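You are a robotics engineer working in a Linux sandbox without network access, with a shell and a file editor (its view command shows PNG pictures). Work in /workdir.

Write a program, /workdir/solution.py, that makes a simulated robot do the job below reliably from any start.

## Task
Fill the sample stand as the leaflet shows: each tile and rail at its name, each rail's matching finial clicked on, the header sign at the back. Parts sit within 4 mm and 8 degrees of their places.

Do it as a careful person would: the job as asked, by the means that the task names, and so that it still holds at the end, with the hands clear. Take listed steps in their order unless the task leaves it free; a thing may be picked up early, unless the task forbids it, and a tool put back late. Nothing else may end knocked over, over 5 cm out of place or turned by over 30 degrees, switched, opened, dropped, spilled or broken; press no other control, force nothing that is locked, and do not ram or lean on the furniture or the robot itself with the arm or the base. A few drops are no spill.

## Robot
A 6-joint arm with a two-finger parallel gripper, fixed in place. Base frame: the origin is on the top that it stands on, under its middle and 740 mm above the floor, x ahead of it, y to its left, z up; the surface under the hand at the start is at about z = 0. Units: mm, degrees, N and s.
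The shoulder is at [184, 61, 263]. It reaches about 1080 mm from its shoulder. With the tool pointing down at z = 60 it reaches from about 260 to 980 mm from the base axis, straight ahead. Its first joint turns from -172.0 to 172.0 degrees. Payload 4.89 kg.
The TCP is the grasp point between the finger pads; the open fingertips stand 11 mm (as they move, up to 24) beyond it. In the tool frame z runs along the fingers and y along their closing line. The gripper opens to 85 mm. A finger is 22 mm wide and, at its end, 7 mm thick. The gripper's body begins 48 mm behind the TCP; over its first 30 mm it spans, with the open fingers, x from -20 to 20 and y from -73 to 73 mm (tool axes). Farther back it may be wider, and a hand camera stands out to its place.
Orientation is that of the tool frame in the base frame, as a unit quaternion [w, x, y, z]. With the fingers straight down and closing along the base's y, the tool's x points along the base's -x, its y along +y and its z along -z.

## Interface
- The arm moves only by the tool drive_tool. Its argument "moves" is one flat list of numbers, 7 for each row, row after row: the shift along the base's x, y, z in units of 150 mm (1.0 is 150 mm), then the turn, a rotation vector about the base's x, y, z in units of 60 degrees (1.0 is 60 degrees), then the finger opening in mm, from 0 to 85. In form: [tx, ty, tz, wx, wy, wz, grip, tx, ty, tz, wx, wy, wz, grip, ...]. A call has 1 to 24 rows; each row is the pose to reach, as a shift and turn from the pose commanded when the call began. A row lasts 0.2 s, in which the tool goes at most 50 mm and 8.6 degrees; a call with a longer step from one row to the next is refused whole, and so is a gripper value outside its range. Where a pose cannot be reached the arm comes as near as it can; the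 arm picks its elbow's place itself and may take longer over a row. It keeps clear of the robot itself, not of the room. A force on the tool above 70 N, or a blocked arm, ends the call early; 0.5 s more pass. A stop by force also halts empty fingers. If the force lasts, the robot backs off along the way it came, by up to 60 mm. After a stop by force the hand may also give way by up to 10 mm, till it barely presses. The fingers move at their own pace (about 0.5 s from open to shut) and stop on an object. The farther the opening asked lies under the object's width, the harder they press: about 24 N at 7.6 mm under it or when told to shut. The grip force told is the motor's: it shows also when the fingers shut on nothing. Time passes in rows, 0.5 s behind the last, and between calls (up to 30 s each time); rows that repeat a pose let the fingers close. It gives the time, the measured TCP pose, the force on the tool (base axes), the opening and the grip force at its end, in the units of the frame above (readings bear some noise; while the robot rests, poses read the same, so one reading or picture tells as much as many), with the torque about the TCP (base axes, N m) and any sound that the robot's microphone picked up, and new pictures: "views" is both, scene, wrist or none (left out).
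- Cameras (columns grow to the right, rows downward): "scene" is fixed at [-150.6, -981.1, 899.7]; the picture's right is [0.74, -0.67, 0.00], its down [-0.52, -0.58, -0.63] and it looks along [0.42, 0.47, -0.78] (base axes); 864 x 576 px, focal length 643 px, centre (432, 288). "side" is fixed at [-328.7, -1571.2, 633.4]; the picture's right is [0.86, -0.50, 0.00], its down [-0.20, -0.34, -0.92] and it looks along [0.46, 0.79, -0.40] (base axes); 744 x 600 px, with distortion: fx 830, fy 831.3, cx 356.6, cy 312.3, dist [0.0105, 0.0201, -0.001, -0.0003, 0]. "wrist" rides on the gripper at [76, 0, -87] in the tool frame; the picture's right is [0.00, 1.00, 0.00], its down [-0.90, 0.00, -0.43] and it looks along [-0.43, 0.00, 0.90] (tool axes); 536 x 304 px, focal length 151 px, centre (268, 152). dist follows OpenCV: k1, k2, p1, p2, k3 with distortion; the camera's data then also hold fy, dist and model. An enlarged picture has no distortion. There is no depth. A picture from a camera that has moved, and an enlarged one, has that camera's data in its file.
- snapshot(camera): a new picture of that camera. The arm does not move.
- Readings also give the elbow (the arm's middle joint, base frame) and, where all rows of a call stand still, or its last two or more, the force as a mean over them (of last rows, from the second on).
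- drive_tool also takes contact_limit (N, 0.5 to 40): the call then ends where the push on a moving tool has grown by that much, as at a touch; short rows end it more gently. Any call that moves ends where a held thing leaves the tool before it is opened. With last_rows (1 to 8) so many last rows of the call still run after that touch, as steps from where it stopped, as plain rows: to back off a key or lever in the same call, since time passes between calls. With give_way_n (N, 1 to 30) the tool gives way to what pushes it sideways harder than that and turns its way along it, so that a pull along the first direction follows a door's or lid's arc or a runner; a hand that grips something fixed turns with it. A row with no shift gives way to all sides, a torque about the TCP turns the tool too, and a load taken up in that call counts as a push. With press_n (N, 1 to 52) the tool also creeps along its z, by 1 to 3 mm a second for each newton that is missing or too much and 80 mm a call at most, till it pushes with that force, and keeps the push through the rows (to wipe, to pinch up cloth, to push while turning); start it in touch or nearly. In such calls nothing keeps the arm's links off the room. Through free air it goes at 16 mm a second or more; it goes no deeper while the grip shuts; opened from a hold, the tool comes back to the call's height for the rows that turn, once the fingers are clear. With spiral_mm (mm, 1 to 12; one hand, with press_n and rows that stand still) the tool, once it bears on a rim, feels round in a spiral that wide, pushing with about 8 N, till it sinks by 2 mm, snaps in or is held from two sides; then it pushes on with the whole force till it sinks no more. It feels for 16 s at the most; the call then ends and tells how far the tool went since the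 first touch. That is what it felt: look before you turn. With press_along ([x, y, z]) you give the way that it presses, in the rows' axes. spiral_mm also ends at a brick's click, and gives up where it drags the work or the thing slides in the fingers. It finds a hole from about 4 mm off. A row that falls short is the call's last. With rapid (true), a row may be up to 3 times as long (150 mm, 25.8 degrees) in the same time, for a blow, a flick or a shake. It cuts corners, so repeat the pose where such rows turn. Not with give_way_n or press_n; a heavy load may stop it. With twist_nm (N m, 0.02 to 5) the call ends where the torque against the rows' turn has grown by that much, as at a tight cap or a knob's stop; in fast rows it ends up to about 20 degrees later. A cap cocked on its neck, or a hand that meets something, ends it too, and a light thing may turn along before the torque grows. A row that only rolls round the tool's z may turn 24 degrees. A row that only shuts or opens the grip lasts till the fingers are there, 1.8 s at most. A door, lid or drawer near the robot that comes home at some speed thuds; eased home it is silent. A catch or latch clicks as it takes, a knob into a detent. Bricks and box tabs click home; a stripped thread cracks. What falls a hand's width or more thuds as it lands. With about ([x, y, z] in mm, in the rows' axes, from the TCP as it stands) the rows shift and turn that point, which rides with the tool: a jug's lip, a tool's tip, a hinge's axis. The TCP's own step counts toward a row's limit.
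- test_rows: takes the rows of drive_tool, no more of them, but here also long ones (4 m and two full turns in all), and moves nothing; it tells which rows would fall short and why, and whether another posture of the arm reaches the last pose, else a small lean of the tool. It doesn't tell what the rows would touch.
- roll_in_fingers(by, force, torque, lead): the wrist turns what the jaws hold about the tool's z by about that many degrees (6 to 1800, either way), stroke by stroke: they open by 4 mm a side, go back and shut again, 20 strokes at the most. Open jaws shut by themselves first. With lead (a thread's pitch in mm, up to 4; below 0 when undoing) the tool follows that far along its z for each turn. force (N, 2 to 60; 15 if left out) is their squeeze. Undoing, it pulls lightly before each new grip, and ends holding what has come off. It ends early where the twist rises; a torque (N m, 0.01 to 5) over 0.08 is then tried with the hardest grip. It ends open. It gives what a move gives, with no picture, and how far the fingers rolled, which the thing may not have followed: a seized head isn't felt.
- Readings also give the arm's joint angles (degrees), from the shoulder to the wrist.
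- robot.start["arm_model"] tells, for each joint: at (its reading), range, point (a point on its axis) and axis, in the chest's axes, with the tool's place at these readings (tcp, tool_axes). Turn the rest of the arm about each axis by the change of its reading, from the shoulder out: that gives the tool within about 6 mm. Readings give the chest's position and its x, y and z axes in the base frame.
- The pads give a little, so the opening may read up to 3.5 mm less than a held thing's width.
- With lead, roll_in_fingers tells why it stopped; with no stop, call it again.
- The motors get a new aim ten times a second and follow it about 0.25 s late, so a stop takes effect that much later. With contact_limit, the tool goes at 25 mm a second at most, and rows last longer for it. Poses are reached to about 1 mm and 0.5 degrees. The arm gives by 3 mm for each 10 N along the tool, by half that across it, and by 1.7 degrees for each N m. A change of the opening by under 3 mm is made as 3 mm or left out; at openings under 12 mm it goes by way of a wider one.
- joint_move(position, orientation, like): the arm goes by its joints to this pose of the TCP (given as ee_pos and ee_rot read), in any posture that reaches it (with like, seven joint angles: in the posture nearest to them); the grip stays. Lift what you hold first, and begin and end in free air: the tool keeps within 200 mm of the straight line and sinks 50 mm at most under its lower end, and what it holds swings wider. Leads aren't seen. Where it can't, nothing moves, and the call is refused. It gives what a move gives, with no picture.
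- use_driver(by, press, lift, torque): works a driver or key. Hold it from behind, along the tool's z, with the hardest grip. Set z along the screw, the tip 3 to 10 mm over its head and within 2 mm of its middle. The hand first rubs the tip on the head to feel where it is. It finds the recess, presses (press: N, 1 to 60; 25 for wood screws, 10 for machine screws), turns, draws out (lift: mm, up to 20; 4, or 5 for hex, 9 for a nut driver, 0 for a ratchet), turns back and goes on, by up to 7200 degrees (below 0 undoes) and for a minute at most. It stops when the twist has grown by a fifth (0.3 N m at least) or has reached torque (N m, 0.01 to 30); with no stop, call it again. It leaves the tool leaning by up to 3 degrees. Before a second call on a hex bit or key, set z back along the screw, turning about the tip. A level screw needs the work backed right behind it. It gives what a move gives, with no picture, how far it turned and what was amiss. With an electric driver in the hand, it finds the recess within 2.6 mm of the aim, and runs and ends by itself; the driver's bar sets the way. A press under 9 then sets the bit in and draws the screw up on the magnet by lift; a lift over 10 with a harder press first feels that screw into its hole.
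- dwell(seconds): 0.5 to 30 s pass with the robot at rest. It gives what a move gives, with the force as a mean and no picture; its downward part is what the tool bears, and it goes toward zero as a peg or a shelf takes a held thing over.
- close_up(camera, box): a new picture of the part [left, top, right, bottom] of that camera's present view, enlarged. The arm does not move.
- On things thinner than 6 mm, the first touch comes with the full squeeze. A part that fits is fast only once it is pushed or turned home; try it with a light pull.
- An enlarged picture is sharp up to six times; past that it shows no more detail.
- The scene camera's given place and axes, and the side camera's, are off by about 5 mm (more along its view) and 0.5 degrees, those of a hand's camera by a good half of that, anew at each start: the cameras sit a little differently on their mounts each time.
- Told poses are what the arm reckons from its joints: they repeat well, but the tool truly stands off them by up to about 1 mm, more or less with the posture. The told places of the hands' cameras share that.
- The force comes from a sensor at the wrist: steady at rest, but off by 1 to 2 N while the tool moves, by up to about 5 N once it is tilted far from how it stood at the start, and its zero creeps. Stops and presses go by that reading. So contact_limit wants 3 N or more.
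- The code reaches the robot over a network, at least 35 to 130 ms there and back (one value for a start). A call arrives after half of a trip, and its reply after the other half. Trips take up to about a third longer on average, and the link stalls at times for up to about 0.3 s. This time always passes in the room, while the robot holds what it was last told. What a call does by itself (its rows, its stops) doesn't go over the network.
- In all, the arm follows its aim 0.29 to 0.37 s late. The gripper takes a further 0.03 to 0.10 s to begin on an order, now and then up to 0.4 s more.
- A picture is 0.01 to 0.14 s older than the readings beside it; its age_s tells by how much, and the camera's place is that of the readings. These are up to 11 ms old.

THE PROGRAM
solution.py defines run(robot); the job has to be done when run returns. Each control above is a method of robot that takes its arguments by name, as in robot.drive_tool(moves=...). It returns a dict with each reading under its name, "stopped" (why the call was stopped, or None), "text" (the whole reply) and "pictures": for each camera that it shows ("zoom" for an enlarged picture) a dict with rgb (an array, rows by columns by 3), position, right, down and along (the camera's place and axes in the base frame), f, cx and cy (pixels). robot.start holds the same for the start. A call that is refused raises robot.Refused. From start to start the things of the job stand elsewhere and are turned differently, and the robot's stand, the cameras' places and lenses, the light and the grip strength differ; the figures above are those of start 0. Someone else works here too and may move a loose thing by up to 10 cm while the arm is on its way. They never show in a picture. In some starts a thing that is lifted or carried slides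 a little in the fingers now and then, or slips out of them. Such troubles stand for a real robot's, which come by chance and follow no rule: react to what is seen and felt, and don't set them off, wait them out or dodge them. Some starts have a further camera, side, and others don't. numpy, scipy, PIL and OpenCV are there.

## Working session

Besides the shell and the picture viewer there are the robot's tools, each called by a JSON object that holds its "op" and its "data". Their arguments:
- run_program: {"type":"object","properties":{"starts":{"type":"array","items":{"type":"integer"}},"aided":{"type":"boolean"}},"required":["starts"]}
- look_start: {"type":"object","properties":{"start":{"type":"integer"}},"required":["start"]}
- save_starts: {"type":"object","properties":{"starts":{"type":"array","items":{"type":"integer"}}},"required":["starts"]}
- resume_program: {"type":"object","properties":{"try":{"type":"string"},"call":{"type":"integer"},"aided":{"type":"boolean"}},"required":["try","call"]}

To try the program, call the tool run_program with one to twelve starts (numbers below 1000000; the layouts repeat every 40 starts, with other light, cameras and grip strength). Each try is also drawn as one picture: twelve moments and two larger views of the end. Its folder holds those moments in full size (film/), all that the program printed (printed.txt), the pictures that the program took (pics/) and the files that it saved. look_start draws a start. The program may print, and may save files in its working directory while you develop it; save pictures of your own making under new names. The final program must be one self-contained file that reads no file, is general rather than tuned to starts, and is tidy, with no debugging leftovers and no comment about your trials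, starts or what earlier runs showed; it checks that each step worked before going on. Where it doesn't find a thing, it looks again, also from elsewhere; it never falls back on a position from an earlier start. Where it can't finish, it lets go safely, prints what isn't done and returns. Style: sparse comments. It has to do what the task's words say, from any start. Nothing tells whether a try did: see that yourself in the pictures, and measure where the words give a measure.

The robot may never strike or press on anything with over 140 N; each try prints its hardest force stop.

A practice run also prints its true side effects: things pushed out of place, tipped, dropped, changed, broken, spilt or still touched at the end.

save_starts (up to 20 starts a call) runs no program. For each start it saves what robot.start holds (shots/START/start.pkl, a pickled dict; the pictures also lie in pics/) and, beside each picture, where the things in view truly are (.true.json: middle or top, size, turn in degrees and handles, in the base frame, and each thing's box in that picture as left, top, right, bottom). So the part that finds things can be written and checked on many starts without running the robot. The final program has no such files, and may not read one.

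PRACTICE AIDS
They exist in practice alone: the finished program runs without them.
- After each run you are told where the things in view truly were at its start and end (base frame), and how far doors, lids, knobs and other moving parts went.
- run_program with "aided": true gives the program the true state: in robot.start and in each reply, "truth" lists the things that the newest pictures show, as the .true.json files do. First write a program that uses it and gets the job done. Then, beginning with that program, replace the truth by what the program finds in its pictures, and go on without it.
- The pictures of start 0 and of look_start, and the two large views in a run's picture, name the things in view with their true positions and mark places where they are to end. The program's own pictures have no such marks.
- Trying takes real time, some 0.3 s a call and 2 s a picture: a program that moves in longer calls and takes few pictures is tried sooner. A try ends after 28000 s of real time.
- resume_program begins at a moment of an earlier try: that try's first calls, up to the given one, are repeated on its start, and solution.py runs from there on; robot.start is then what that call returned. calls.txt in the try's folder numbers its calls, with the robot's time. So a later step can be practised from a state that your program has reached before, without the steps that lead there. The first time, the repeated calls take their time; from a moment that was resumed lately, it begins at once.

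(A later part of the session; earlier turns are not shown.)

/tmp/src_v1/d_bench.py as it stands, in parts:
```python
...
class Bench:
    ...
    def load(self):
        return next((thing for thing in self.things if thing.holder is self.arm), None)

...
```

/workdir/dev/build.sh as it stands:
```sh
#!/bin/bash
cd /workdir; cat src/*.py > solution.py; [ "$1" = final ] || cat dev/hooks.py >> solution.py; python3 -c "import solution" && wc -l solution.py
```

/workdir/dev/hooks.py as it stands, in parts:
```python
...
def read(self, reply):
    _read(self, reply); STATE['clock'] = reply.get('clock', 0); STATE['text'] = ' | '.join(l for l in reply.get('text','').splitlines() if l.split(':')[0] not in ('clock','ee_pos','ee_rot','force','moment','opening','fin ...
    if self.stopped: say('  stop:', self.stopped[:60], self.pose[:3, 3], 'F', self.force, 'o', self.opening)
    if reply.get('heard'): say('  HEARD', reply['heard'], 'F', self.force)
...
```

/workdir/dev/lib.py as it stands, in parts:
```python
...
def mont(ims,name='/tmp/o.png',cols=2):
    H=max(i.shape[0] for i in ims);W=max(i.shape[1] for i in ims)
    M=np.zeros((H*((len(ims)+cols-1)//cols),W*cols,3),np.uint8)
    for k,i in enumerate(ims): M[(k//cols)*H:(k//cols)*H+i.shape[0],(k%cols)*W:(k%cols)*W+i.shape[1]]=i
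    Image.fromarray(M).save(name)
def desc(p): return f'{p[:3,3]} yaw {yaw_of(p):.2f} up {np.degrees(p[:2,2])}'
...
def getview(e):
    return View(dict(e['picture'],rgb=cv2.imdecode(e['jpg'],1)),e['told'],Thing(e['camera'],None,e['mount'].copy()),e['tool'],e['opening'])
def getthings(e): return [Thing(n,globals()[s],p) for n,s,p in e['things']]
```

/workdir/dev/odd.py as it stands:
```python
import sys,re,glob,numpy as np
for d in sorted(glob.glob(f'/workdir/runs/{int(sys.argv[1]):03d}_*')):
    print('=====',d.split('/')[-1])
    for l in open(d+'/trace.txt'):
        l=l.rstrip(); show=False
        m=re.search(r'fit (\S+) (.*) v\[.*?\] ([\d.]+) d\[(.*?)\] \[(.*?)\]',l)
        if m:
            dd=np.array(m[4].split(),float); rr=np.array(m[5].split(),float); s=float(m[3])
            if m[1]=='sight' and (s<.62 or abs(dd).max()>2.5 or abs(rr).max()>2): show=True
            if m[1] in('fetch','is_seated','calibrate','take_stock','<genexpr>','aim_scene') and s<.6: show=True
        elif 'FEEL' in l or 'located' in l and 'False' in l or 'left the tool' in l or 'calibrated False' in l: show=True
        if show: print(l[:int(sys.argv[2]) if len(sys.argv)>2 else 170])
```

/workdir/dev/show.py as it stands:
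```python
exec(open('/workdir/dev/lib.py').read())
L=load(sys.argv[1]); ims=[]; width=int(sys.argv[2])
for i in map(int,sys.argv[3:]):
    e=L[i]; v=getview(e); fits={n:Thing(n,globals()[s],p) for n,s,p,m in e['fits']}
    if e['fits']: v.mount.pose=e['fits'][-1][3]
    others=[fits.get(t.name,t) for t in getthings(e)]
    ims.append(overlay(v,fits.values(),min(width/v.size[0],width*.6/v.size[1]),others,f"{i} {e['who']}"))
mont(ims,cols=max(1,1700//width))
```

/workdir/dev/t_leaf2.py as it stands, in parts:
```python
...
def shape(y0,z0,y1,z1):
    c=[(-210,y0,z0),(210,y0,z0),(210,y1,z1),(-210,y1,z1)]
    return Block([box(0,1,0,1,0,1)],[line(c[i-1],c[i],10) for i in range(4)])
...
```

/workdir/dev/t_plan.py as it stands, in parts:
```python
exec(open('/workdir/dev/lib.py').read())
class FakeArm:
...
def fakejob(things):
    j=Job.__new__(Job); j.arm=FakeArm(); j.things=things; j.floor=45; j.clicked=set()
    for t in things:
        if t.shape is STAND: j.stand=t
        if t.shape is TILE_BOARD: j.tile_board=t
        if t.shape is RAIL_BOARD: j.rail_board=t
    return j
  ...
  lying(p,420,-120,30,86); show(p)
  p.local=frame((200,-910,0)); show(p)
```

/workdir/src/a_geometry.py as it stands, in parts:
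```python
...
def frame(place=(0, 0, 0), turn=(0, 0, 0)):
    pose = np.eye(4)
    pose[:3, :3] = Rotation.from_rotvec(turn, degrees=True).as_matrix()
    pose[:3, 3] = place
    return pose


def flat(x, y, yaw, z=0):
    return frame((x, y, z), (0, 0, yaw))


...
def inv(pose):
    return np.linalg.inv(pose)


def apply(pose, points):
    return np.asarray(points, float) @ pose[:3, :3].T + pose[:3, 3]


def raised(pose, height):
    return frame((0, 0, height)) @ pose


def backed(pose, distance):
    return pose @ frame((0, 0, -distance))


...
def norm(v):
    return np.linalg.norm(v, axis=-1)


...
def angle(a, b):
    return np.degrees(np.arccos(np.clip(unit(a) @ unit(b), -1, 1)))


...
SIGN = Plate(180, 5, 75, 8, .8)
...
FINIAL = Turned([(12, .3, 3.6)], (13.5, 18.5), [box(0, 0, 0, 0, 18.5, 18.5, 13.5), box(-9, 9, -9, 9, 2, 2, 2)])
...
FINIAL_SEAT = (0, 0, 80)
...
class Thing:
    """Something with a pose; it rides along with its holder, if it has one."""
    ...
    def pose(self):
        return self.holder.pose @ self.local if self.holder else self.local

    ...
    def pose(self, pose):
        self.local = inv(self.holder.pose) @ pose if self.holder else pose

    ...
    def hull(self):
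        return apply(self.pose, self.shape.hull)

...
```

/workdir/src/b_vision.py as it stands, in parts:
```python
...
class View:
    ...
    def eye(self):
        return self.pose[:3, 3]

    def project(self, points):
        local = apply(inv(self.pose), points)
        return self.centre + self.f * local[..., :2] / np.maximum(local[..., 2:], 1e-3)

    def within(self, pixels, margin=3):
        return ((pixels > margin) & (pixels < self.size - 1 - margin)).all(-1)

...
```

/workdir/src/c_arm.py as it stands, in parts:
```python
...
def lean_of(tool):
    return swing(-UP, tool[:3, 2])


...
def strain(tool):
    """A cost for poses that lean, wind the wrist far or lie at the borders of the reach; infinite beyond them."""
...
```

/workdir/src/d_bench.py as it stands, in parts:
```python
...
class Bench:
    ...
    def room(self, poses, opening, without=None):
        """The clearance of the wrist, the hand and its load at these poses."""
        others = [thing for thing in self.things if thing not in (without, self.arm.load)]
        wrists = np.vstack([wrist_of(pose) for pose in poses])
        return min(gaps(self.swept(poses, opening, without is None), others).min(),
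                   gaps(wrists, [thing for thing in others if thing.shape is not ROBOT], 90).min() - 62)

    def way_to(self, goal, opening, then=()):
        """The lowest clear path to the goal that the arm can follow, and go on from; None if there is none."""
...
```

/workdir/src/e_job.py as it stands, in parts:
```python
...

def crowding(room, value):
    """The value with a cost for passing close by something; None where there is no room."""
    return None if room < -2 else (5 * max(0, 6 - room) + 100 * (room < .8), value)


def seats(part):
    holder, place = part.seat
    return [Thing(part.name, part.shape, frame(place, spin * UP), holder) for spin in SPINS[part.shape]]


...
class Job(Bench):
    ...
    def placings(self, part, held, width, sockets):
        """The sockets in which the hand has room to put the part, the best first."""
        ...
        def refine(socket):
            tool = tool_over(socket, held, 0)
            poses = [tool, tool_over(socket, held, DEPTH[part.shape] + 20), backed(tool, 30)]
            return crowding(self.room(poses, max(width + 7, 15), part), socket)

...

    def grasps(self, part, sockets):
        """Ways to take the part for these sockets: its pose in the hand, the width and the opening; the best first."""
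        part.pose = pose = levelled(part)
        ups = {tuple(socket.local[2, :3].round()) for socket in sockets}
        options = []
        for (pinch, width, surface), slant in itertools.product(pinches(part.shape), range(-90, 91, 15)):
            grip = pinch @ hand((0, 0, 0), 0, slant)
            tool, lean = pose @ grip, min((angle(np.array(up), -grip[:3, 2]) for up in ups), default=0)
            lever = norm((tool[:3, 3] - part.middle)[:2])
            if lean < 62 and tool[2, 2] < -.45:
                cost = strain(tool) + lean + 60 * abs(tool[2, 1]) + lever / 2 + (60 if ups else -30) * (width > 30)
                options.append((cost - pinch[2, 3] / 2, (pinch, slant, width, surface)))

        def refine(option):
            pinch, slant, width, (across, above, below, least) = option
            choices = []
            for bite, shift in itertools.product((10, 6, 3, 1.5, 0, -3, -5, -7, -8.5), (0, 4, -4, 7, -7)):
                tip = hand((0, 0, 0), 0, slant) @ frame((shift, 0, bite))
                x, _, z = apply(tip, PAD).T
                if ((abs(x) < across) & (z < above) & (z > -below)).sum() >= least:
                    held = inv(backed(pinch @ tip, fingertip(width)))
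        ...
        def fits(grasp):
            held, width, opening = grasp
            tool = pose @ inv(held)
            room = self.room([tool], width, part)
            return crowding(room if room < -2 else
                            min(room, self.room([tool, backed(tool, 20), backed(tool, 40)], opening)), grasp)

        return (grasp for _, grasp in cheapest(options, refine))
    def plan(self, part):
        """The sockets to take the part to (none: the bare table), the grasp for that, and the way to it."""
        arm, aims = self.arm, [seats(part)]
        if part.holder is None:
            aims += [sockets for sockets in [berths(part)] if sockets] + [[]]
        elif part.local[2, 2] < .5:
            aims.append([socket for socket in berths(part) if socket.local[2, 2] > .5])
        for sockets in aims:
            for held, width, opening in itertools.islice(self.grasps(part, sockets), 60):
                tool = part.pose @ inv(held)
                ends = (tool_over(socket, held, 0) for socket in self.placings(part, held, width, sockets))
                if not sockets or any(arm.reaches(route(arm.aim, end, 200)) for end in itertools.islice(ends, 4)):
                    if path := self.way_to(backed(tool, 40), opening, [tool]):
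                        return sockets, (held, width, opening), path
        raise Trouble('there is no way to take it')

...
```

```bash
cd /workdir; cat > /tmp/dbg.py <<'E'
__name__='x'
exec(open('/workdir/dev/t_plan.py').read())
L=load('10:54'); th=getthings(L[60]); j=fakejob(th); by={t.name:t for t in th}
for t in th: print(t.name,desc(t.pose))
def lying(p,x,y,yaw,tilt=90,z=None):
    p.holder=None; p.local=flat(x,y,yaw)@frame(turn=(tilt,0,0))@frame(-p.shape.middle); p.local=raised(p.local,-p.hull[:,2].min()+(z or 0))
p=Thing('copper finial',FINIAL); p.seat=(by['copper rail'],FINIAL_SEAT); j.things.append(p)
lying(p,420,-120,30,86); print(p.middle)
import cProfile,pstats
pr=cProfile.Profile(); pr.enable()
for held,w,o in itertools.islice(j.grasps(p,seats(p)),8):
    tool=p.pose@inv(held); print(inv(held)[:3,3],inv(held)[:3,2],lean_of(tool),o,round(j.room([tool],w,p),1), round(strain(tool)), len(list(j.placings(p,held,w,seats(p)))), j.way_to(backed(tool,40),o,[tool]) is not None)
pr.disable(); pstats.Stats(pr).sort_stats('cumtime').print_stats(14)
E
python3 /tmp/dbg.py
```

```text
robot [0. 0. 0.] yaw 0.00 up [0. 0.]
stand [ 520.08 -299.77   -0.17] yaw 179.88 up [ 0.   -0.02]
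tile board [ 817.46 -335.4    -0.6 ] yaw -178.48 up [-0.08 -0.11]
rail board [ 230.44 -320.64   -1.4 ] yaw 179.91 up [ 0.22 -0.33]
leaflet [ 301.13 -459.97   -1.04] yaw 174.43 up [-0.32 -0.09]
green tile [ 645.02 -304.25   34.21] yaw -179.80 up [-0.61 -0.33]
yellow tile [ 505.01 -303.6    34.32] yaw -179.60 up [-0.35 -0.16]
red tile [ 575.14 -249.18   10.23] yaw -179.98 up [-0.04 -0.38]
cream tile [ 505.17 -248.49   11.01] yaw 179.58 up [-0.1   0.12]
blue tile [ 645.21 -248.81    9.91] yaw -179.82 up [0.59 0.07]
black tile [ 575.   -303.86   34.05] yaw 179.81 up [ 0.41 -0.37]
header sign [ 574.82 -360.04   73.4 ] yaw 179.88 up [-0.21  2.99]
nickel rail [ 405.08 -353.41   10.01] yaw -165.06 up [-0.06  0.11]
brass rail [ 230.12 -370.64    9.26] yaw 179.91 up [ 0.17 -0.07]
copper rail [ 404.99 -299.6    10.17] yaw -150.10 up [ 0.18 -0.34]
[ 420.   -120.     13.47]
[-15.28   0.    27.32] [ 0.87  0.   -0.5 ] [22.52 13.   -0.  ] 41.0 3.3 27 14 True
[-12.47   0.    25.32] [ 0.71  0.   -0.71] [35.51 20.5  -0.  ] 41.0 1.3 42 19 True
[-19.2   -5.14  25.36] [ 0.84  0.22 -0.5 ] [29.57  1.56 -0.  ] 41.0 2.5 30 14 True
[-19.2    5.14  25.36] [ 0.84 -0.22 -0.5 ] [16.14 24.83 -0.  ] 41.0 2.5 31 14 True
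[-16.83  -4.51  30.27] [ 0.68  0.18 -0.71] [41.69 10.75 -0.  ] 34.0 1.4 43 19 True
[-16.83   4.51  30.27] [ 0.68 -0.18 -0.71] [30.15 30.74 -0.  ] 34.0 1.4 45 19 True
[-19.2    5.14  25.36] [ 0.84 -0.22 -0.5 ] [16.14 24.83 -0.  ] 41.0 2.5 40 12 True
         2296657 function calls (2296108 primitive calls) in 4.790 seconds

   Ordered by: cumulative time
   List reduced from 212 to 14 due to restriction <14>

   ncalls  tottime  percall  cumtime  percall filename:lineno(function)
     1163    0.022    0.000    4.457    0.004 <string>:944(room)
  164/126    0.004    0.000    4.344    0.034 <string>:901(cheapest)
     2326    1.010    0.000    4.167    0.002 <string>:400(gaps)
        8    0.000    0.000    3.424    0.428 <string>:1342(<genexpr>)
       31    0.015    0.000    3.424    0.110 <string>:1323(refine)
       31    0.000    0.000    3.337    0.108 {built-in method builtins.next}
      896    0.004    0.000    3.333    0.004 <string>:1335(fits)
   215534    1.258    0.000    1.258    0.000 {method 'reduce' of 'numpy.ufunc' objects}
      118    0.000    0.000    0.920    0.008 <string>:1308(<genexpr>)
      136    0.001    0.000    0.918    0.007 <string>:1303(refine)
    33975    0.018    0.000    0.886    0.000 {method 'all' of 'numpy.ndarray' objects}
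    33975    0.322    0.000    0.884    0.000 <string>:143(gap)
    37891    0.768    0.000    0.775    0.000 <string>:44(apply)
```

```bash
cd /workdir; python3 - <<'E'
import re
s=open('src/e_job.py').read()
s=s.replace('''def crowding(room, value):
    """The value with a cost for passing close by something; None where there is no room."""
    return None if room < -2 else (5 * max(0, 6 - room) + 100 * (room < .8), value)
''','''def crowding(room, least, value):
    """The value with a cost for passing close by something; None with less than the least room."""
    return None if room < least else (5 * max(0, 6 - room) + 40 * max(0, 1 - room), value)


def awkwardness(shape, grip, up):
    """A cost for a grip that leans and lies off to the side of the part's middle, with up in the part's axes."""
    lean = angle(up, -grip[:3, 2])
    return np.inf if lean > 62 else lean + lean ** 2 / 40 + norm(np.cross(up, grip[:3, 3] - shape.middle)) / 2
''')
s=s.replace("return crowding(self.room(poses, max(width + 7, 15), part), socket)","return crowding(self.room(poses, max(width + 7, 15), part), -2, socket)")
s=s.replace("def grasps(self, part, sockets):","def grasps(self, part, sockets, margin):")
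s=s.replace('''            tool, lean = pose @ grip, min((angle(np.array(up), -grip[:3, 2]) for up in ups), default=0)
            lever = norm((tool[:3, 3] - part.middle)[:2])
            if lean < 62 and tool[2, 2] < -.45:
                cost = strain(tool) + lean + 60 * abs(tool[2, 1]) + lever / 2 + (60 if ups else -30) * (width > 30)
                options.append((cost - pinch[2, 3] / 2, (pinch, slant, width, surface)))
''','''            tool, cost = pose @ grip, awkwardness(part.shape, grip, pose[2, :3])
            cost += min((awkwardness(part.shape, grip, np.array(up)) for up in ups), default=0)
            if cost < np.inf:
                cost += strain(tool) - norm(lean_of(tool)) + 60 * abs(tool[2, 1]) + (60 if ups else -30) * (width > 30)
                options.append((cost - pinch[2, 3] / 2, (pinch, slant, width, surface)))
''')
s=s.replace('''            return crowding(room if room < -2 else
                            min(room, self.room([tool, backed(tool, 20), backed(tool, 40)], opening)), grasp)
''','''            if room >= margin:
                room = min(room, self.room([tool, backed(tool, 20), backed(tool, 40)], opening))
            return crowding(room, margin, grasp)
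''')
s=s.replace('''        for sockets in aims:
            for held, width, opening in itertools.islice(self.grasps(part, sockets), 60):''','''        for margin, sockets in itertools.product((.8, -2), aims):
            for held, width, opening in itertools.islice(self.grasps(part, sockets, margin), 60):''')
open('src/e_job.py','w').write(s)
s=open('dev/t_plan.py').read()
s=s.replace("  p=Thing('copper finial'","  j.things.remove(p)\n  p=Thing('copper finial'").replace("(200,-910,0)","(900,200,0)")
open('dev/t_plan.py','w').write(s)
s=open('dev/odd.py').read()
s=s.replace("'is_seated'","'sits','review'")
open('dev/odd.py','w').write(s)
E
python3 dev/t_plan.py; dev/build.sh
```

```text
red tile -> stand 54 68 tcp in part [ 0.   19.94 59.51] [-0.   -0.87 -0.5 ] lean [30.  0. -0.] room 1.1 1.6 s
red tile -> stand 54 68 tcp in part [ 0.   19.94 59.51] [-0.   -0.87 -0.5 ] lean [-0. 30.  0.] room 1.1 1.0 s
red tile -> stand 54 68 tcp in part [ 0.   19.94 59.51] [-0.   -0.87 -0.5 ] lean [-30.  -0.   0.] room 1.1 1.8 s
red tile -> stand 54 68 tcp in part [ 0.   19.94 59.51] [-0.   -0.87 -0.5 ] lean [  0. -30.   0.] room 1.1 1.6 s
red tile -> table 54 68 tcp in part [ 0.   17.03 48.  ] [-0. -1.  0.] lean [-0.  0.  0.] room 1.0 6.5 s
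header sign -> tile board 75 85 tcp in part [21.74 16.86 37.5 ] [-0.5  -0.87  0.  ] lean [-0. 30.  0.] room 1.3 1.6 s
header sign -> tile board 75 85 tcp in part [-21.74  16.86  37.5 ] [ 0.5  -0.87 -0.  ] lean [30. -0.  0.] room 1.3 2.0 s
header sign -> stand 5 19 tcp in part [-9.99  0.   73.99] [ 0.71 -0.   -0.71] lean [  1.28 -45.06   0.  ] room 25.0 0.3 s
header sign -> stand 5 19 tcp in part [ 0.   -0.   78.12] [-0.  0. -1.] lean [ 0.11 -0.08  0.  ] room 25.0 0.1 s
brass rail -> stand 20 34 tcp in part [-18.21   0.    76.51] [ 0.87  0.   -0.5 ] lean [30. -0.  0.] room 1.9 6.2 s
brass rail -> stand 20 34 tcp in part [-13.07   0.    74.64] [ 0.5   0.   -0.87] lean [ 0. 60. -0.] room 1.5 4.1 s
brass rail -> stand 20 34 tcp in part [-13.07   0.    74.64] [ 0.5   0.   -0.87] lean [-60.   0.   0.] room 1.5 5.7 s
brass rail -> table 20 34 tcp in part [-18.02   0.    50.  ] [ 1. -0. -0.] lean [ 0. -0.  0.] room 4.0 6.6 s
copper finial -> copper rail 27.0 41.0 tcp in part [-9.65  0.   28.15] [ 0.71 -0.   -0.71] lean [-0.  8.  0.] room 1.2 4.6 s
copper finial -> copper rail 27.0 41.0 tcp in part [-0.    0.   32.14] [ 0. -0. -1.] lean [-0. -0.  0.] room 8.5 0.2 s
copper finial -> copper rail 27.0 41.0 tcp in part [-12.47   0.    25.32] [ 0.71  0.   -0.71] lean [35.51 20.5  -0.  ] room 1.3 1.5 s
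copper finial -> copper rail 27.0 41.0 tcp in part [-0.    0.   32.14] [ 0.  0. -1.] lean [ 0. -0.  0.] room 8.5 0.3 s
1674 solution.py
```

{"op": "run_program", "data": {"starts": [65,54], "aided": true}}

```text
start 65: the program ran to its end; ended at 614 s after 434 calls; force stops 0; side effects: none; picture: runs/012_start65/film.png
truly, at the start (base frame, mm): sample stand middle [528.0, -311.0, 45.0], turned -180.0 degrees; blue enamel tile middle [777.0, -305.0, 47.0], turned 180.0 degrees; red enamel tile middle [873.0, -365.0, 47.0], turned 180.0 degrees; cream enamel tile middle [777.0, -245.0, 47.0], turned 180.0 degrees; green enamel tile middle [873.0, -245.0, 47.0], turned 180.0 degrees; black enamel tile middle [777.0, -365.0, 47.0], turned 180.0 degrees; yellow enamel tile middle [873.0, -305.0, 47.0], turned 180.0 degrees; header sign middle [825.0, -420.0, 49.0], turned 180.0 degrees; brass rail sample middle [230.0, -370.0, 56.0], turned 180.0 degrees; copper rail sample middle [175.0, -370.0, 56.0], turned 180.0 degrees; nickel rail sample middle [285.0, -370.0, 56.0], turned 180.0 degrees; brass finial middle [143.0, -292.0, 25.0], turned 162.0 degrees; copper finial middle [314.0, -146.0, 13.0], turned -175.0 degrees; nickel finial middle [340.0, -101.0, 16.0], turned -157.0 degrees
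truly, at the end (base frame, mm): sample stand middle [528.0, -311.0, 45.0], turned -180.0 degrees; blue enamel tile middle [653.0, -259.0, 46.0], turned 180.0 degrees; red enamel tile middle [583.0, -259.0, 46.0], turned -180.0 degrees; cream enamel tile middle [513.0, -260.0, 46.0], turned -180.0 degrees; green enamel tile middle [653.0, -315.0, 70.0], turned -180.0 degrees; black enamel tile middle [583.0, -315.0, 70.0], turned 180.0 degrees; yellow enamel tile middle [513.0, -315.0, 70.0], turned -180.0 degrees; header sign middle [584.0, -370.0, 112.0], turned -180.0 degrees; brass rail sample middle [412.0, -257.0, 55.0], turned -150.0 degrees; copper rail sample middle [413.0, -311.0, 55.0], turned -139.0 degrees; nickel rail sample middle [413.0, -365.0, 55.0], turned -163.0 degrees; brass finial middle [412.0, -257.0, 106.0], turned -153.0 degrees; copper finial middle [413.0, -311.0, 106.0], turned -165.0 degrees; nickel finial middle [413.0, -365.0, 106.0], turned -165.0 degrees; tile board middle [825.0, -320.0, 14.0], turned -180.0 degrees; rail board middle [230.0, -320.0, 15.0], turned -180.0 degrees
nickel rail: there is no way to take it
The stand is filled.
[614] END real 517 cpu 258

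start 54: the program ran to its end; ended at 113 s after 64 calls; force stops 0; side effects: none; picture: runs/012_start54/film.png
truly, at the start (base frame, mm): sample stand middle [520.0, -300.0, 45.0], turned 180.0 degrees; blue enamel tile middle [769.0, -322.0, 47.0], turned -178.0 degrees; red enamel tile middle [867.0, -380.0, 47.0], turned -178.0 degrees; cream enamel tile middle [768.0, -262.0, 47.0], turned -178.0 degrees; green enamel tile middle [864.0, -260.0, 47.0], turned -178.0 degrees; black enamel tile middle [771.0, -382.0, 47.0], turned -178.0 degrees; yellow enamel tile middle [865.0, -320.0, 47.0], turned -178.0 degrees; header sign middle [821.0, -436.0, 49.0], turned -178.0 degrees; brass rail sample middle [230.0, -370.0, 56.0], turned -180.0 degrees; copper rail sample middle [175.0, -370.0, 56.0], turned -180.0 degrees; nickel rail sample middle [285.0, -370.0, 56.0], turned -180.0 degrees; brass finial middle [32.0, -387.0, 16.0], turned -166.0 degrees; copper finial middle [339.0, -287.0, 18.0], turned 80.0 degrees; nickel finial middle [294.0, -145.0, 16.0], turned 120.0 degrees
truly, at the end (base frame, mm): sample stand middle [520.0, -300.0, 45.0], turned 180.0 degrees; blue enamel tile middle [769.0, -322.0, 47.0], turned -178.0 degrees; red enamel tile middle [867.0, -380.0, 47.0], turned -178.0 degrees; cream enamel tile middle [768.0, -262.0, 47.0], turned -178.0 degrees; green enamel tile middle [864.0, -260.0, 47.0], turned -178.0 degrees; black enamel tile middle [771.0, -382.0, 47.0], turned -178.0 degrees; yellow enamel tile middle [865.0, -320.0, 47.0], turned -178.0 degrees; header sign middle [821.0, -436.0, 49.0], turned -178.0 degrees; brass rail sample middle [230.0, -370.0, 56.0], turned -180.0 degrees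; copper rail sample middle [175.0, -370.0, 56.0], turned -180.0 degrees; nickel rail sample middle [285.0, -370.0, 56.0], turned -180.0 degrees; brass finial middle [32.0, -387.0, 16.0], turned -166.0 degrees; copper finial middle [339.0, -287.0, 18.0], turned 80.0 degrees; nickel finial middle [294.0, -145.0, 16.0], turned 120.0 degrees; tile board middle [818.0, -336.0, 14.0], turned -178.0 degrees
the tile board does not hold all its parts
Not in place: all parts
[112] END real 76 cpu 33
```

```bash
cd /workdir; cut -c1-200 runs/012_start54/trace.txt; grep -n -B8 -A25 "no way" runs/012_start65/trace.txt | cut -c1-220
```

```text
[19]  fit confirm stand v[4] 0.99 d[0.11 0.01 0.19] [-0.09 -0.19 -0.04]
[19] located stand True [ 517.49 -297.12    0.  ] yaw -179.9 up [ 0. -0.] 1.00
[19]  fit aim_scene stand v[5] 0.99 d[-0.  0.  0.] [-0. -0. -0.] mount [11.02  2.62  4.27] [ 0.16 -0.04 -0.5 ]
[25]  fit confirm tile board v[8] 0.65 d[ 0.83 -0.93 -0.62] [-0.26  0.36 -0.42]
[25] located tile board True [ 814.34 -337.43    0.  ] yaw 1.6 up [0. 0.] 1.00
[25]  fit confirm rail board v[9] 0.55 d[ 1.12  0.82 -1.07] [-0.26  0.18  0.13]
[25]  fit confirm rail board v[10] 0.78 d[-2.32 -3.48  0.76] [ 0.35 -0.53 -0.22]
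[25] located rail board True [ 225.66 -319.73    0.  ] yaw -179.9 up [ 0. -0.] 1.00
[25]  fit confirm leaflet v[11] 0.97 d[-0.1  -0.22  0.18] [0.01 0.06 0.07]
[25] located leaflet True [ 297.46 -454.46    0.  ] yaw 174.5 up [0. 0.] 1.00
[40]  fit calibrate stand v[12] 0.99 d[-0.71  0.13  0.73] [-0.15 -0.47 -0.01]
[45]  fit calibrate stand v[13] 0.95 d[0.59 3.29 0.17] [ 0.57  0.48 -0.01]
[54]  fit calibrate stand v[14] 0.96 d[-4.18 -2.17 -0.01] [-1.04 -0.01 -0.01]
[67]  fit calibrate stand v[15] 0.97 d[0.3  3.24 0.11] [0.56 0.52 0.02]
[67]  fit calibrate stand v[12, 13, 14, 15] 0.97 d[ 1.68 -2.16  0.03] [-0.07  0.03  0.05] mount [-1.54  1.48  1.66] [-0.02  0.5   0.18]
[67]  fit aim_scene stand v[16] 0.99 d[-0.  0.  0.] [-0. -0. -0.] mount [7.98 1.54 3.82] [ 0.08 -0.06 -0.54]
[67] calibrated True [ 519.82 -299.45    0.03] yaw -179.8 up [-0.03 -0.07] 1.00 white [0.03 0.26 0.2 ]
[72]  fit review tile board v[17] 0.78 d[ 3.22  2.28 -0.22] [0.03 0.02 0.13]
[72]  fit <genexpr> sign v[17] 0.04 d[-0.16  0.    0.  ] [-0.01  0.02  0.01]
[81]  fit review tile board v[18] 0.81 d[ 0.07  3.17 -0.04] [-0.02  0.    0.06]
[81]  fit <genexpr> sign v[18] 0.49 d[-0.01 -0.11  0.01] [ 0.12 -0.01 -0.05]
[81] named ['header sign [ -0. 100.] [ 2.39 -0.31  0.2 ]']
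[90]  fit review tile board v[19] 0.86 d[-0.04 -7.48 -0.01] [ 0.03  0.03 -0.07]
[90]  fit <genexpr> tile v[19] 0.00 d[ 0.02 -0.05 -0.  ] [ 0.05  0.01 -0.  ]
[100]  fit review tile board v[20] 0.77 d[ 0.03 -1.29 -0.53] [0.05 0.   0.08]
[100]  fit <genexpr> tile v[20] 0.16 d[ 0.71 -0.59  0.11] [ 0.42  0.06 -0.01]
[107]  fit review tile board v[21] 0.72 d[-0.08  5.31  0.35] [-0.01 -0.02  0.03]
[107]  fit <genexpr> tile v[21] 0.00 d[0.16 0.03 0.  ] [-0.03  0.1  -0.  ]
[112]  fit review tile board v[22] 0.80 d[-0.11 -0.05  0.02] [ 0.01 -0.01 -0.07]
[112]  fit <genexpr> tile v[22] 0.14 d[ 0.13 -0.03 -0.02] [-0.03  0.06 -0.01]
the tile board does not hold all its parts
Not in place: all parts
[112] END real 76 cpu 33
255-     0.89 [ 511.13 -292.88   77.34] [0.79 0.07 0.61] 
256-     0.89 [ 274.57 -350.98   28.74] [ 1.    0.   -0.01] 
257-     0.86 [ 274.56 -351.09   29.14] [ 1.    0.01 -0.03] 
258-     0.83 [ 274.64 -351.47   30.52] [-1.    0.01 -0.02] 
259-     kept 3
260-[566]  fit examine nickel rail v[111] 0.81 d[-0.32 -3.52  3.93] [-1.75  1.35  0.  ]
261-[572]  fit examine nickel rail v[111, 112] 0.64 d[ 0.94 -2.27 -2.69] [-2.34 -0.97 -0.  ]
262-[572] examine nickel rail True 112 [ 522.01 -295.21   48.49] [-1. -0.  0.] TRUE [413.0, -365.0, 55.0] yaw -163.0 tilt 0
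263:nickel rail: there is no way to take it
264-[605]  fit review stand v[113] 0.89 d[-0.27 -0.1  -0.15] [-0.03  0.04  0.04]
265-[605]  fit sits nickel rail v[113] 0.57 d[-0.23 -0.25  0.91] [-0.38  1.29 -0.  ]
266-[605] sits nickel rail stand True [-0.23 -0.25  0.91] yaw -0.0 up [1.29 0.38] 1.00 TRUE [413.0, -365.0, 55.0] yaw -163.0 tilt 0
267-[608]  fit review stand v[114] 0.80 d[-0.27  0.09 -0.11] [ 0.02 -0.06 -0.02]
268-[614]  fit review stand v[115] 0.91 d[ 0.49  0.28 -0.  ] [0.02 0.02 0.02]
269-[614]  fit sits header sign v[114, 115] 0.96 d[-0.5   0.02 -0.53] [ 0.07 -0.32 -0.29]
270-[614] sits header sign stand True [-0.5   0.02 -0.53] yaw -0.3 up [-0.32 -0.07] 1.00 TRUE [584.0, -370.0, 112.0] yaw -180.0 tilt 0
271-[614]  fit sits yellow tile v[114, 115] 0.93 d[ 0.07 -0.1   0.79] [ 0.12 -0.05  0.06]
272-[614] sits yellow tile stand True [ 0.07 -0.1   0.79] yaw 0.1 up [-0.05 -0.12] 1.00 TRUE [513.0, -315.0, 70.0] yaw -180.0 tilt 0
273-[614]  fit sits black tile v[114, 115] 0.85 d[-0.01 -0.05  0.4 ] [ 0.42  0.94 -0.08]
274-[614] sits black tile stand True [-0.01 -0.05  0.4 ] yaw -0.1 up [ 0.94 -0.42] 1.00 TRUE [583.0, -315.0, 70.0] yaw 180.0 tilt 0
275-[614]  fit sits green tile v[114, 115] 0.85 d[ 0.11 -0.04  0.06] [-0.31  0.11 -0.13]
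276-[614] sits green tile stand True [ 0.11 -0.04  0.06] yaw -0.1 up [0.11 0.31] 1.00 TRUE [653.0, -315.0, 70.0] yaw -180.0 tilt 0
277-[614]  fit sits cream tile v[114, 115] 0.90 d[-0.02 -0.1   0.51] [-0.18 -0.56 -0.01]
278-[614] sits cream tile stand True [-0.02 -0.1   0.51] yaw -0.0 up [-0.56  0.18] 1.00 TRUE [513.0, -260.0, 46.0] yaw -180.0 tilt 0
279-[614]  fit sits red tile v[114, 115] 0.79 d[ 0.   -0.07  0.04] [ 0.2  -0.2  -0.13]
280-[614] sits red tile stand True [ 0.   -0.07  0.04] yaw -0.1 up [-0.2 -0.2] 1.00 TRUE [583.0, -259.0, 46.0] yaw -180.0 tilt 0
281-[614]  fit sits blue tile v[114, 115] 0.86 d[-0.04 -0.01  0.07] [ 0.06  0.14 -0.27]
282-[614] sits blue tile stand True [-0.04 -0.01  0.07] yaw -0.3 up [ 0.14 -0.06] 1.00 TRUE [653.0, -259.0, 46.0] yaw 180.0 tilt 0
283-[614]  fit sits nickel rail v[114, 115] 0.52 d[ 0.17 -0.2   0.09] [-0.64 -0.27 -0.  ]
284-[614] sits nickel rail stand True [ 0.17 -0.2   0.09] yaw 0.0 up [-0.27  0.64] 1.00 TRUE [413.0, -365.0, 55.0] yaw -163.0 tilt 0
285-[614]  fit sits copper rail v[114, 115] 0.83 d[-0.02  0.25 -0.07] [ 0.81  0.37 -0.  ]
286-[614] sits copper rail stand True [-0.02  0.25 -0.07] yaw 0.0 up [ 0.37 -0.81] 1.00 TRUE [413.0, -311.0, 55.0] yaw -139.0 tilt 0
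287-[614]  fit sits brass rail v[114, 115] 0.61 d[-0.06 -0.18  0.  ] [ 0.03  0.05 -0.  ]
288-[614] sits brass rail stand True [-0.06 -0.18  0.  ] yaw 0.0 up [ 0.05 -0.03] 1.00 TRUE [412.0, -257.0, 55.0] yaw -150.0 tilt 0
```

```bash
cd /workdir; sed -n 215,256p runs/012_start65/trace.txt | cut -c1-200; grep -E "sits .* rail" runs/012_start65/trace.txt | cut -c1-120|head -12; python3 dev/show.py 12:65 850 104 105 114 115
```

```text
[515]   stop: stopped in row 10: the force on the tool changed by as much  [ 412.6 -257.7  124.3] F [0.  0.1 0.5] o 26.7
[516]   HEARD snap F [-0.1  1.2 14.6]
[520]  fit sits brass finial v[103] 0.87 d[-0.03  0.23  0.53] [-0.14  0.11 -0.  ]
[520] sits brass finial brass rail True [-0.03  0.23  0.53] yaw -0.0 up [0.11 0.14] 1.00 TRUE [412.0, -257.0, 106.0] yaw -153.0 tilt 0
[525]  fit review stand v[104] 0.84 d[-0.32 -0.26  0.03] [ 0.03 -0.02 -0.05]
[530]  fit review stand v[105] 0.91 d[ 0.16 -0.03 -0.1 ] [0.01 0.02 0.03]
[530]  fit sits header sign v[104, 105] 0.97 d[-0.54  0.03 -0.67] [-0.16 -0.35 -0.32]
[530] sits header sign stand True [-0.54  0.03 -0.67] yaw -0.3 up [-0.35  0.16] 1.00 TRUE [584.0, -370.0, 112.0] yaw -180.0 tilt 0
[530]  fit sits yellow tile v[104, 105] 0.92 d[ 0.04 -0.04  0.63] [-0.08  0.19  0.03]
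[530] sits yellow tile stand True [ 0.04 -0.04  0.63] yaw 0.0 up [0.19 0.08] 1.00 TRUE [513.0, -315.0, 70.0] yaw -180.0 tilt 0
[530]  fit sits black tile v[104, 105] 0.84 d[-0.04 -0.1  -0.18] [ 0.14  1.07 -0.1 ]
[530] sits black tile stand True [-0.04 -0.1  -0.18] yaw -0.1 up [ 1.07 -0.14] 1.00 TRUE [583.0, -315.0, 70.0] yaw 180.0 tilt 0
[530]  fit sits green tile v[104, 105] 0.85 d[ 0.15 -0.13 -0.06] [-0.5  -0.23 -0.12]
[530] sits green tile stand True [ 0.15 -0.13 -0.06] yaw -0.1 up [-0.23  0.5 ] 1.00 TRUE [653.0, -315.0, 70.0] yaw -180.0 tilt 0
[530]  fit sits cream tile v[104, 105] 0.89 d[0.12 0.17 0.28] [-0.21 -0.31  0.07]
[530] sits cream tile stand True [0.12 0.17 0.28] yaw 0.1 up [-0.31  0.21] 1.00 TRUE [513.0, -260.0, 46.0] yaw -180.0 tilt 0
[530]  fit sits red tile v[104, 105] 0.72 d[-0.03 -0.06  0.16] [ 0.17 -0.06 -0.13]
[530] sits red tile stand True [-0.03 -0.06  0.16] yaw -0.1 up [-0.06 -0.17] 1.00 TRUE [583.0, -259.0, 46.0] yaw -180.0 tilt 0
[530]  fit sits blue tile v[104, 105] 0.90 d[-0.05 -0.09 -0.11] [-0.05  0.06 -0.21]
[530] sits blue tile stand True [-0.05 -0.09 -0.11] yaw -0.2 up [0.06 0.05] 1.00 TRUE [653.0, -259.0, 46.0] yaw 180.0 tilt 0
[530]  fit sits nickel rail v[104, 105] 0.47 d[-0.   -0.05  0.01] [-0.25 -0.1   0.  ]
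[530] sits nickel rail stand False  TRUE [413.0, -365.0, 55.0] yaw -163.0 tilt 0
[534]  fit review stand v[106] 0.90 d[ 0.21 -0.12  0.21] [-0.01 -0.   -0.03]
[534]  fit sits nickel rail v[106] 0.45 d[ 0.01 -0.05  0.07] [0.24 0.31 0.  ]
[534] sits nickel rail stand False  TRUE [413.0, -365.0, 55.0] yaw -163.0 tilt 0
[538]  fit review rail board v[107] 0.88 d[ 0.05 -0.08  0.03] [-0.01 -0.01 -0.07]
[538]  fit sits nickel rail v[107] 0.05 d[-0.16  0.32 -0.68] [ 1.02  0.53 -0.  ]
[538] sits nickel rail rail board False  TRUE [413.0, -365.0, 55.0] yaw -163.0 tilt 0
[538]  fit sits copper rail v[104, 105] 0.85 d[-0.1   0.19 -0.01] [ 0.16  0.3  -0.  ]
[538] sits copper rail stand True [-0.1   0.19 -0.01] yaw 0.0 up [ 0.3  -0.16] 1.00 TRUE [413.0, -311.0, 55.0] yaw -139.0 tilt 0
[538]  fit sits brass rail v[104, 105] 0.61 d[-0.1  -0.23  0.08] [-0.07  0.25 -0.  ]
[538] sits brass rail stand True [-0.1  -0.23  0.08] yaw -0.0 up [0.25 0.07] 1.00 TRUE [412.0, -257.0, 55.0] yaw -150.0 tilt 0
[538]  fit sits nickel finial v[104, 105] 0.73 d[-0.13 -0.1   0.57] [ 0.13  0.38 -0.  ]
[538] sits nickel finial nickel rail True [-0.13 -0.1   0.57] yaw 0.0 up [ 0.38 -0.13] 1.00 TRUE [413.0, -365.0, 106.0] yaw -165.0 tilt 0
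[538]  fit sits copper finial v[104, 105] 0.70 d[ 0.27  0.29 -0.45] [-0.63 -0.09 -0.  ]
[538] sits copper finial copper rail True [ 0.27  0.29 -0.45] yaw 0.0 up [-0.09  0.63] 1.00 TRUE [413.0, -311.0, 106.0] yaw -165.0 tilt 0
[538]  fit sits brass finial v[104, 105] 0.71 d[-0.02  0.12 -0.11] [ 0.45 -0.19 -0.  ]
[538] sits brass finial brass rail True [-0.02  0.12 -0.11] yaw -0.0 up [-0.19 -0.45] 1.00 TRUE [412.0, -257.0, 106.0] yaw -153.0 tilt 0
[557] scan nickel rail 110 [ 413.19 -365.95    0.  ] 150 TRUE [413.0, -365.0, 55.0] yaw -163.0 tilt 0 
     1.18 [ 521.22 -295.84   51.63] [ 1.   -0.01 -0.07] 
     0.89 [ 511.13 -292.88   77.34] [0.79 0.07 0.61] 
     0.89 [ 274.57 -350.98   28.74] [ 1.    0.   -0.01] 
[294]  fit sits nickel rail v[68] 0.91 d[0.03 0.12 0.17] [-0.19 -0.1  -0.  ]
[294] sits nickel rail stand True [0.03 0.12 0.17] yaw 0.0 up [-0.1   0.19] 1.00 TRUE [413.0, -365.0, 55.0] yaw -163.0 t
[317]  fit sits copper rail v[72] 0.91 d[-0.26  0.07  0.13] [-0.25 -0.11 -0.  ]
[317] sits copper rail stand True [-0.26  0.07  0.13] yaw 0.0 up [-0.11  0.25] 1.00 TRUE [414.0, -311.0, 55.0] yaw -139.
[337]  fit sits brass rail v[76] 0.87 d[-0.02 -0.01  0.24] [-0.06 -0.08  0.  ]
[337] sits brass rail stand True [-0.02 -0.01  0.24] yaw 0.0 up [-0.08  0.06] 1.00 TRUE [413.0, -257.0, 55.0] yaw -150.0
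[437] sits nickel finial nickel rail True [-0.19 -0.05  0.27] yaw 0.0 up [-0.12  0.34] 1.00 TRUE [413.0, -365.0, 106.0] 
[477] sits copper finial copper rail True [ 0.08  0.13 -0.29] yaw 0.0 up [-0.66  0.26] 1.00 TRUE [413.0, -311.0, 106.0] 
[520] sits brass finial brass rail True [-0.03  0.23  0.53] yaw -0.0 up [0.11 0.14] 1.00 TRUE [412.0, -257.0, 106.0] yaw
[530]  fit sits nickel rail v[104, 105] 0.47 d[-0.   -0.05  0.01] [-0.25 -0.1   0.  ]
[530] sits nickel rail stand False  TRUE [413.0, -365.0, 55.0] yaw -163.0 tilt 0
[534]  fit sits nickel rail v[106] 0.45 d[ 0.01 -0.05  0.07] [0.24 0.31 0.  ]
```

View /tmp/o.png

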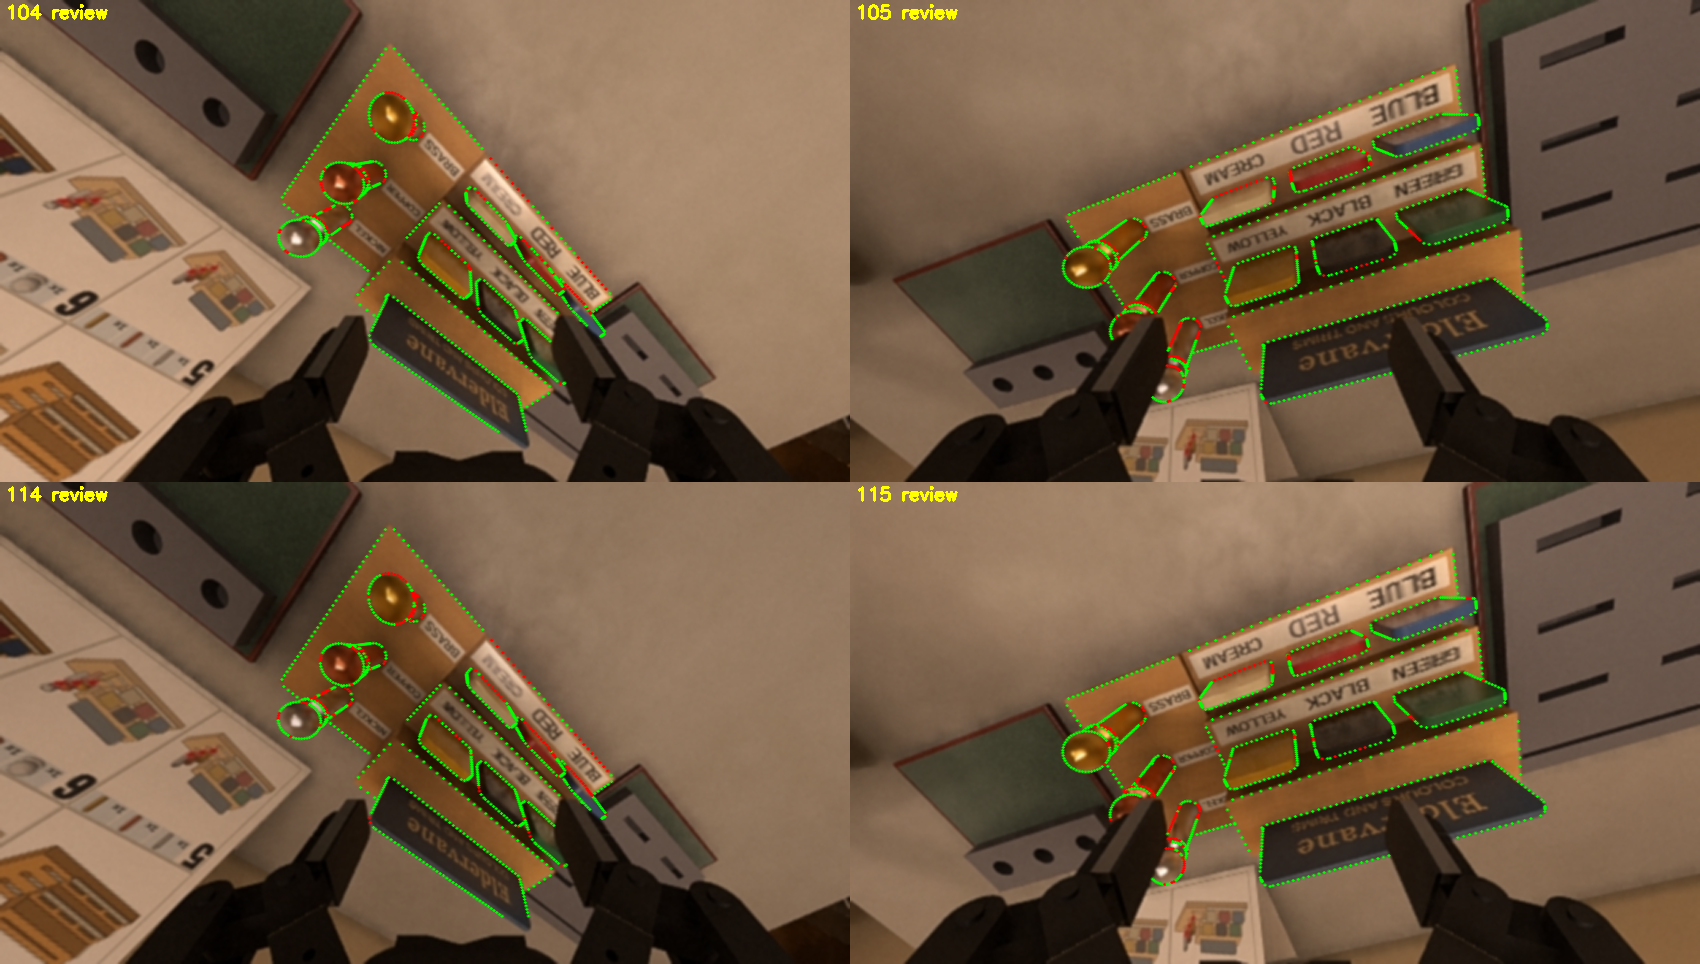

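```bash
cd /workdir; cat > /tmp/v.py <<'E'
exec(open('/workdir/dev/lib.py').read())
L=load(sys.argv[1]); w=int(sys.argv[2])
ims=[]
for i in map(int,sys.argv[3:]):
    im=cv2.imdecode(L[i]['jpg'],1); im=cv2.resize(im,None,fx=w/im.shape[1],fy=w/im.shape[1],interpolation=cv2.INTER_CUBIC); cv2.putText(im,f"{i} {L[i]['who']}",(5,18),0,.6,(255,255,0),2); ims.append(im)
mont(ims,cols=max(1,1700//w))
E
cp /tmp/v.py dev/raw.py; python3 dev/raw.py 12:54 850 17 18 21 22
```

```text
(no output)
```

View /tmp/o.png

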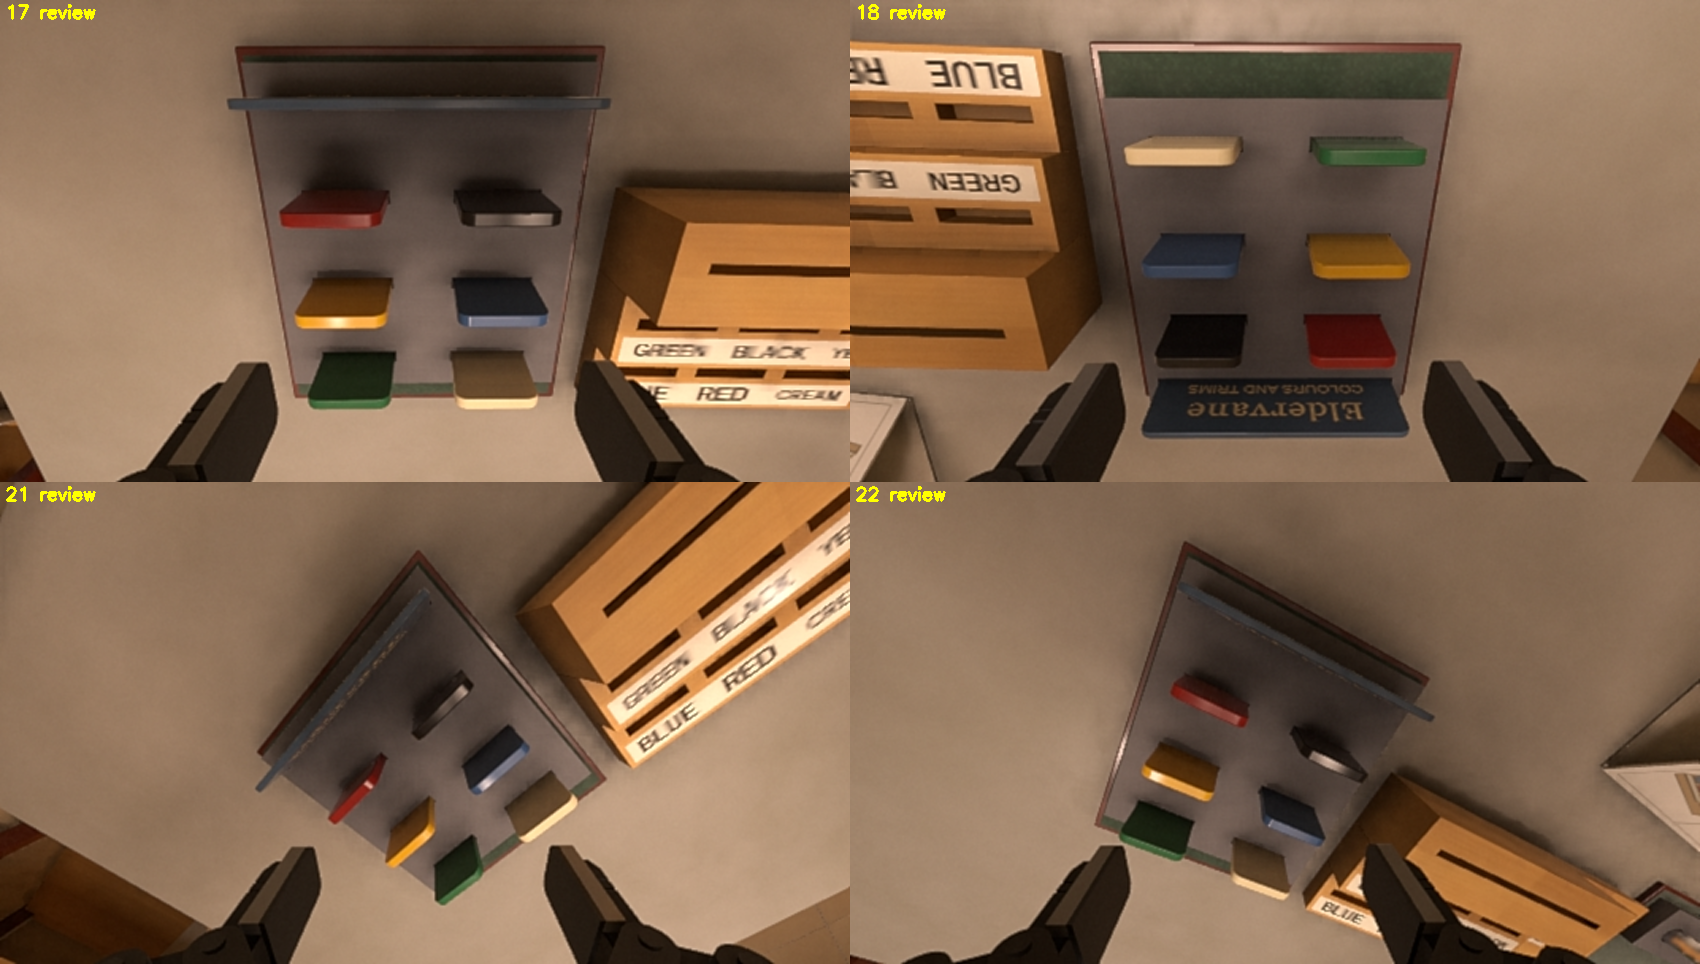

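```bash
cd /workdir; cat > /tmp/v.py <<'E'
exec(open('/workdir/dev/lib.py').read())
ims=[]
best=[]
for run in ['12:65','12:54','10:41','10:75','10:74','10:40']:
    L=load(run)
    for i,e in enumerate(L):
        s=[t for t in getthings(e) if t.shape is SIGN]
        if not s: continue
        v=getview(e); s=s[0]; eye=apply(inv(s.pose),v.eye)-SIGN.middle
        if run=='12:54': eye[1]*=-1
        if v.within(v.project(s.middle)): best.append((eye[1]/norm(eye)*v.f/norm(eye),run,i))
best.sort(reverse=True); print(best[:6])
for _,run,i in best[:4]:
    e=load(run)[i]; im=cv2.imdecode(e['jpg'],1); ims.append(cv2.resize(im,None,fx=850/im.shape[1],fy=850/im.shape[1],interpolation=cv2.INTER_CUBIC))
mont(ims)
E
python3 /tmp/v.py
```

```text
[(np.float64(0.5244074432565808), '12:54', 17), (np.float64(0.5218980517976158), '12:54', 19), (np.float64(0.3932956863951034), '12:54', 22), (np.float64(0.3560233245155762), '12:54', 21), (np.float64(0.30971547799954474), '12:65', 110), (np.float64(0.006204140457399194), '12:65', 40)]
```

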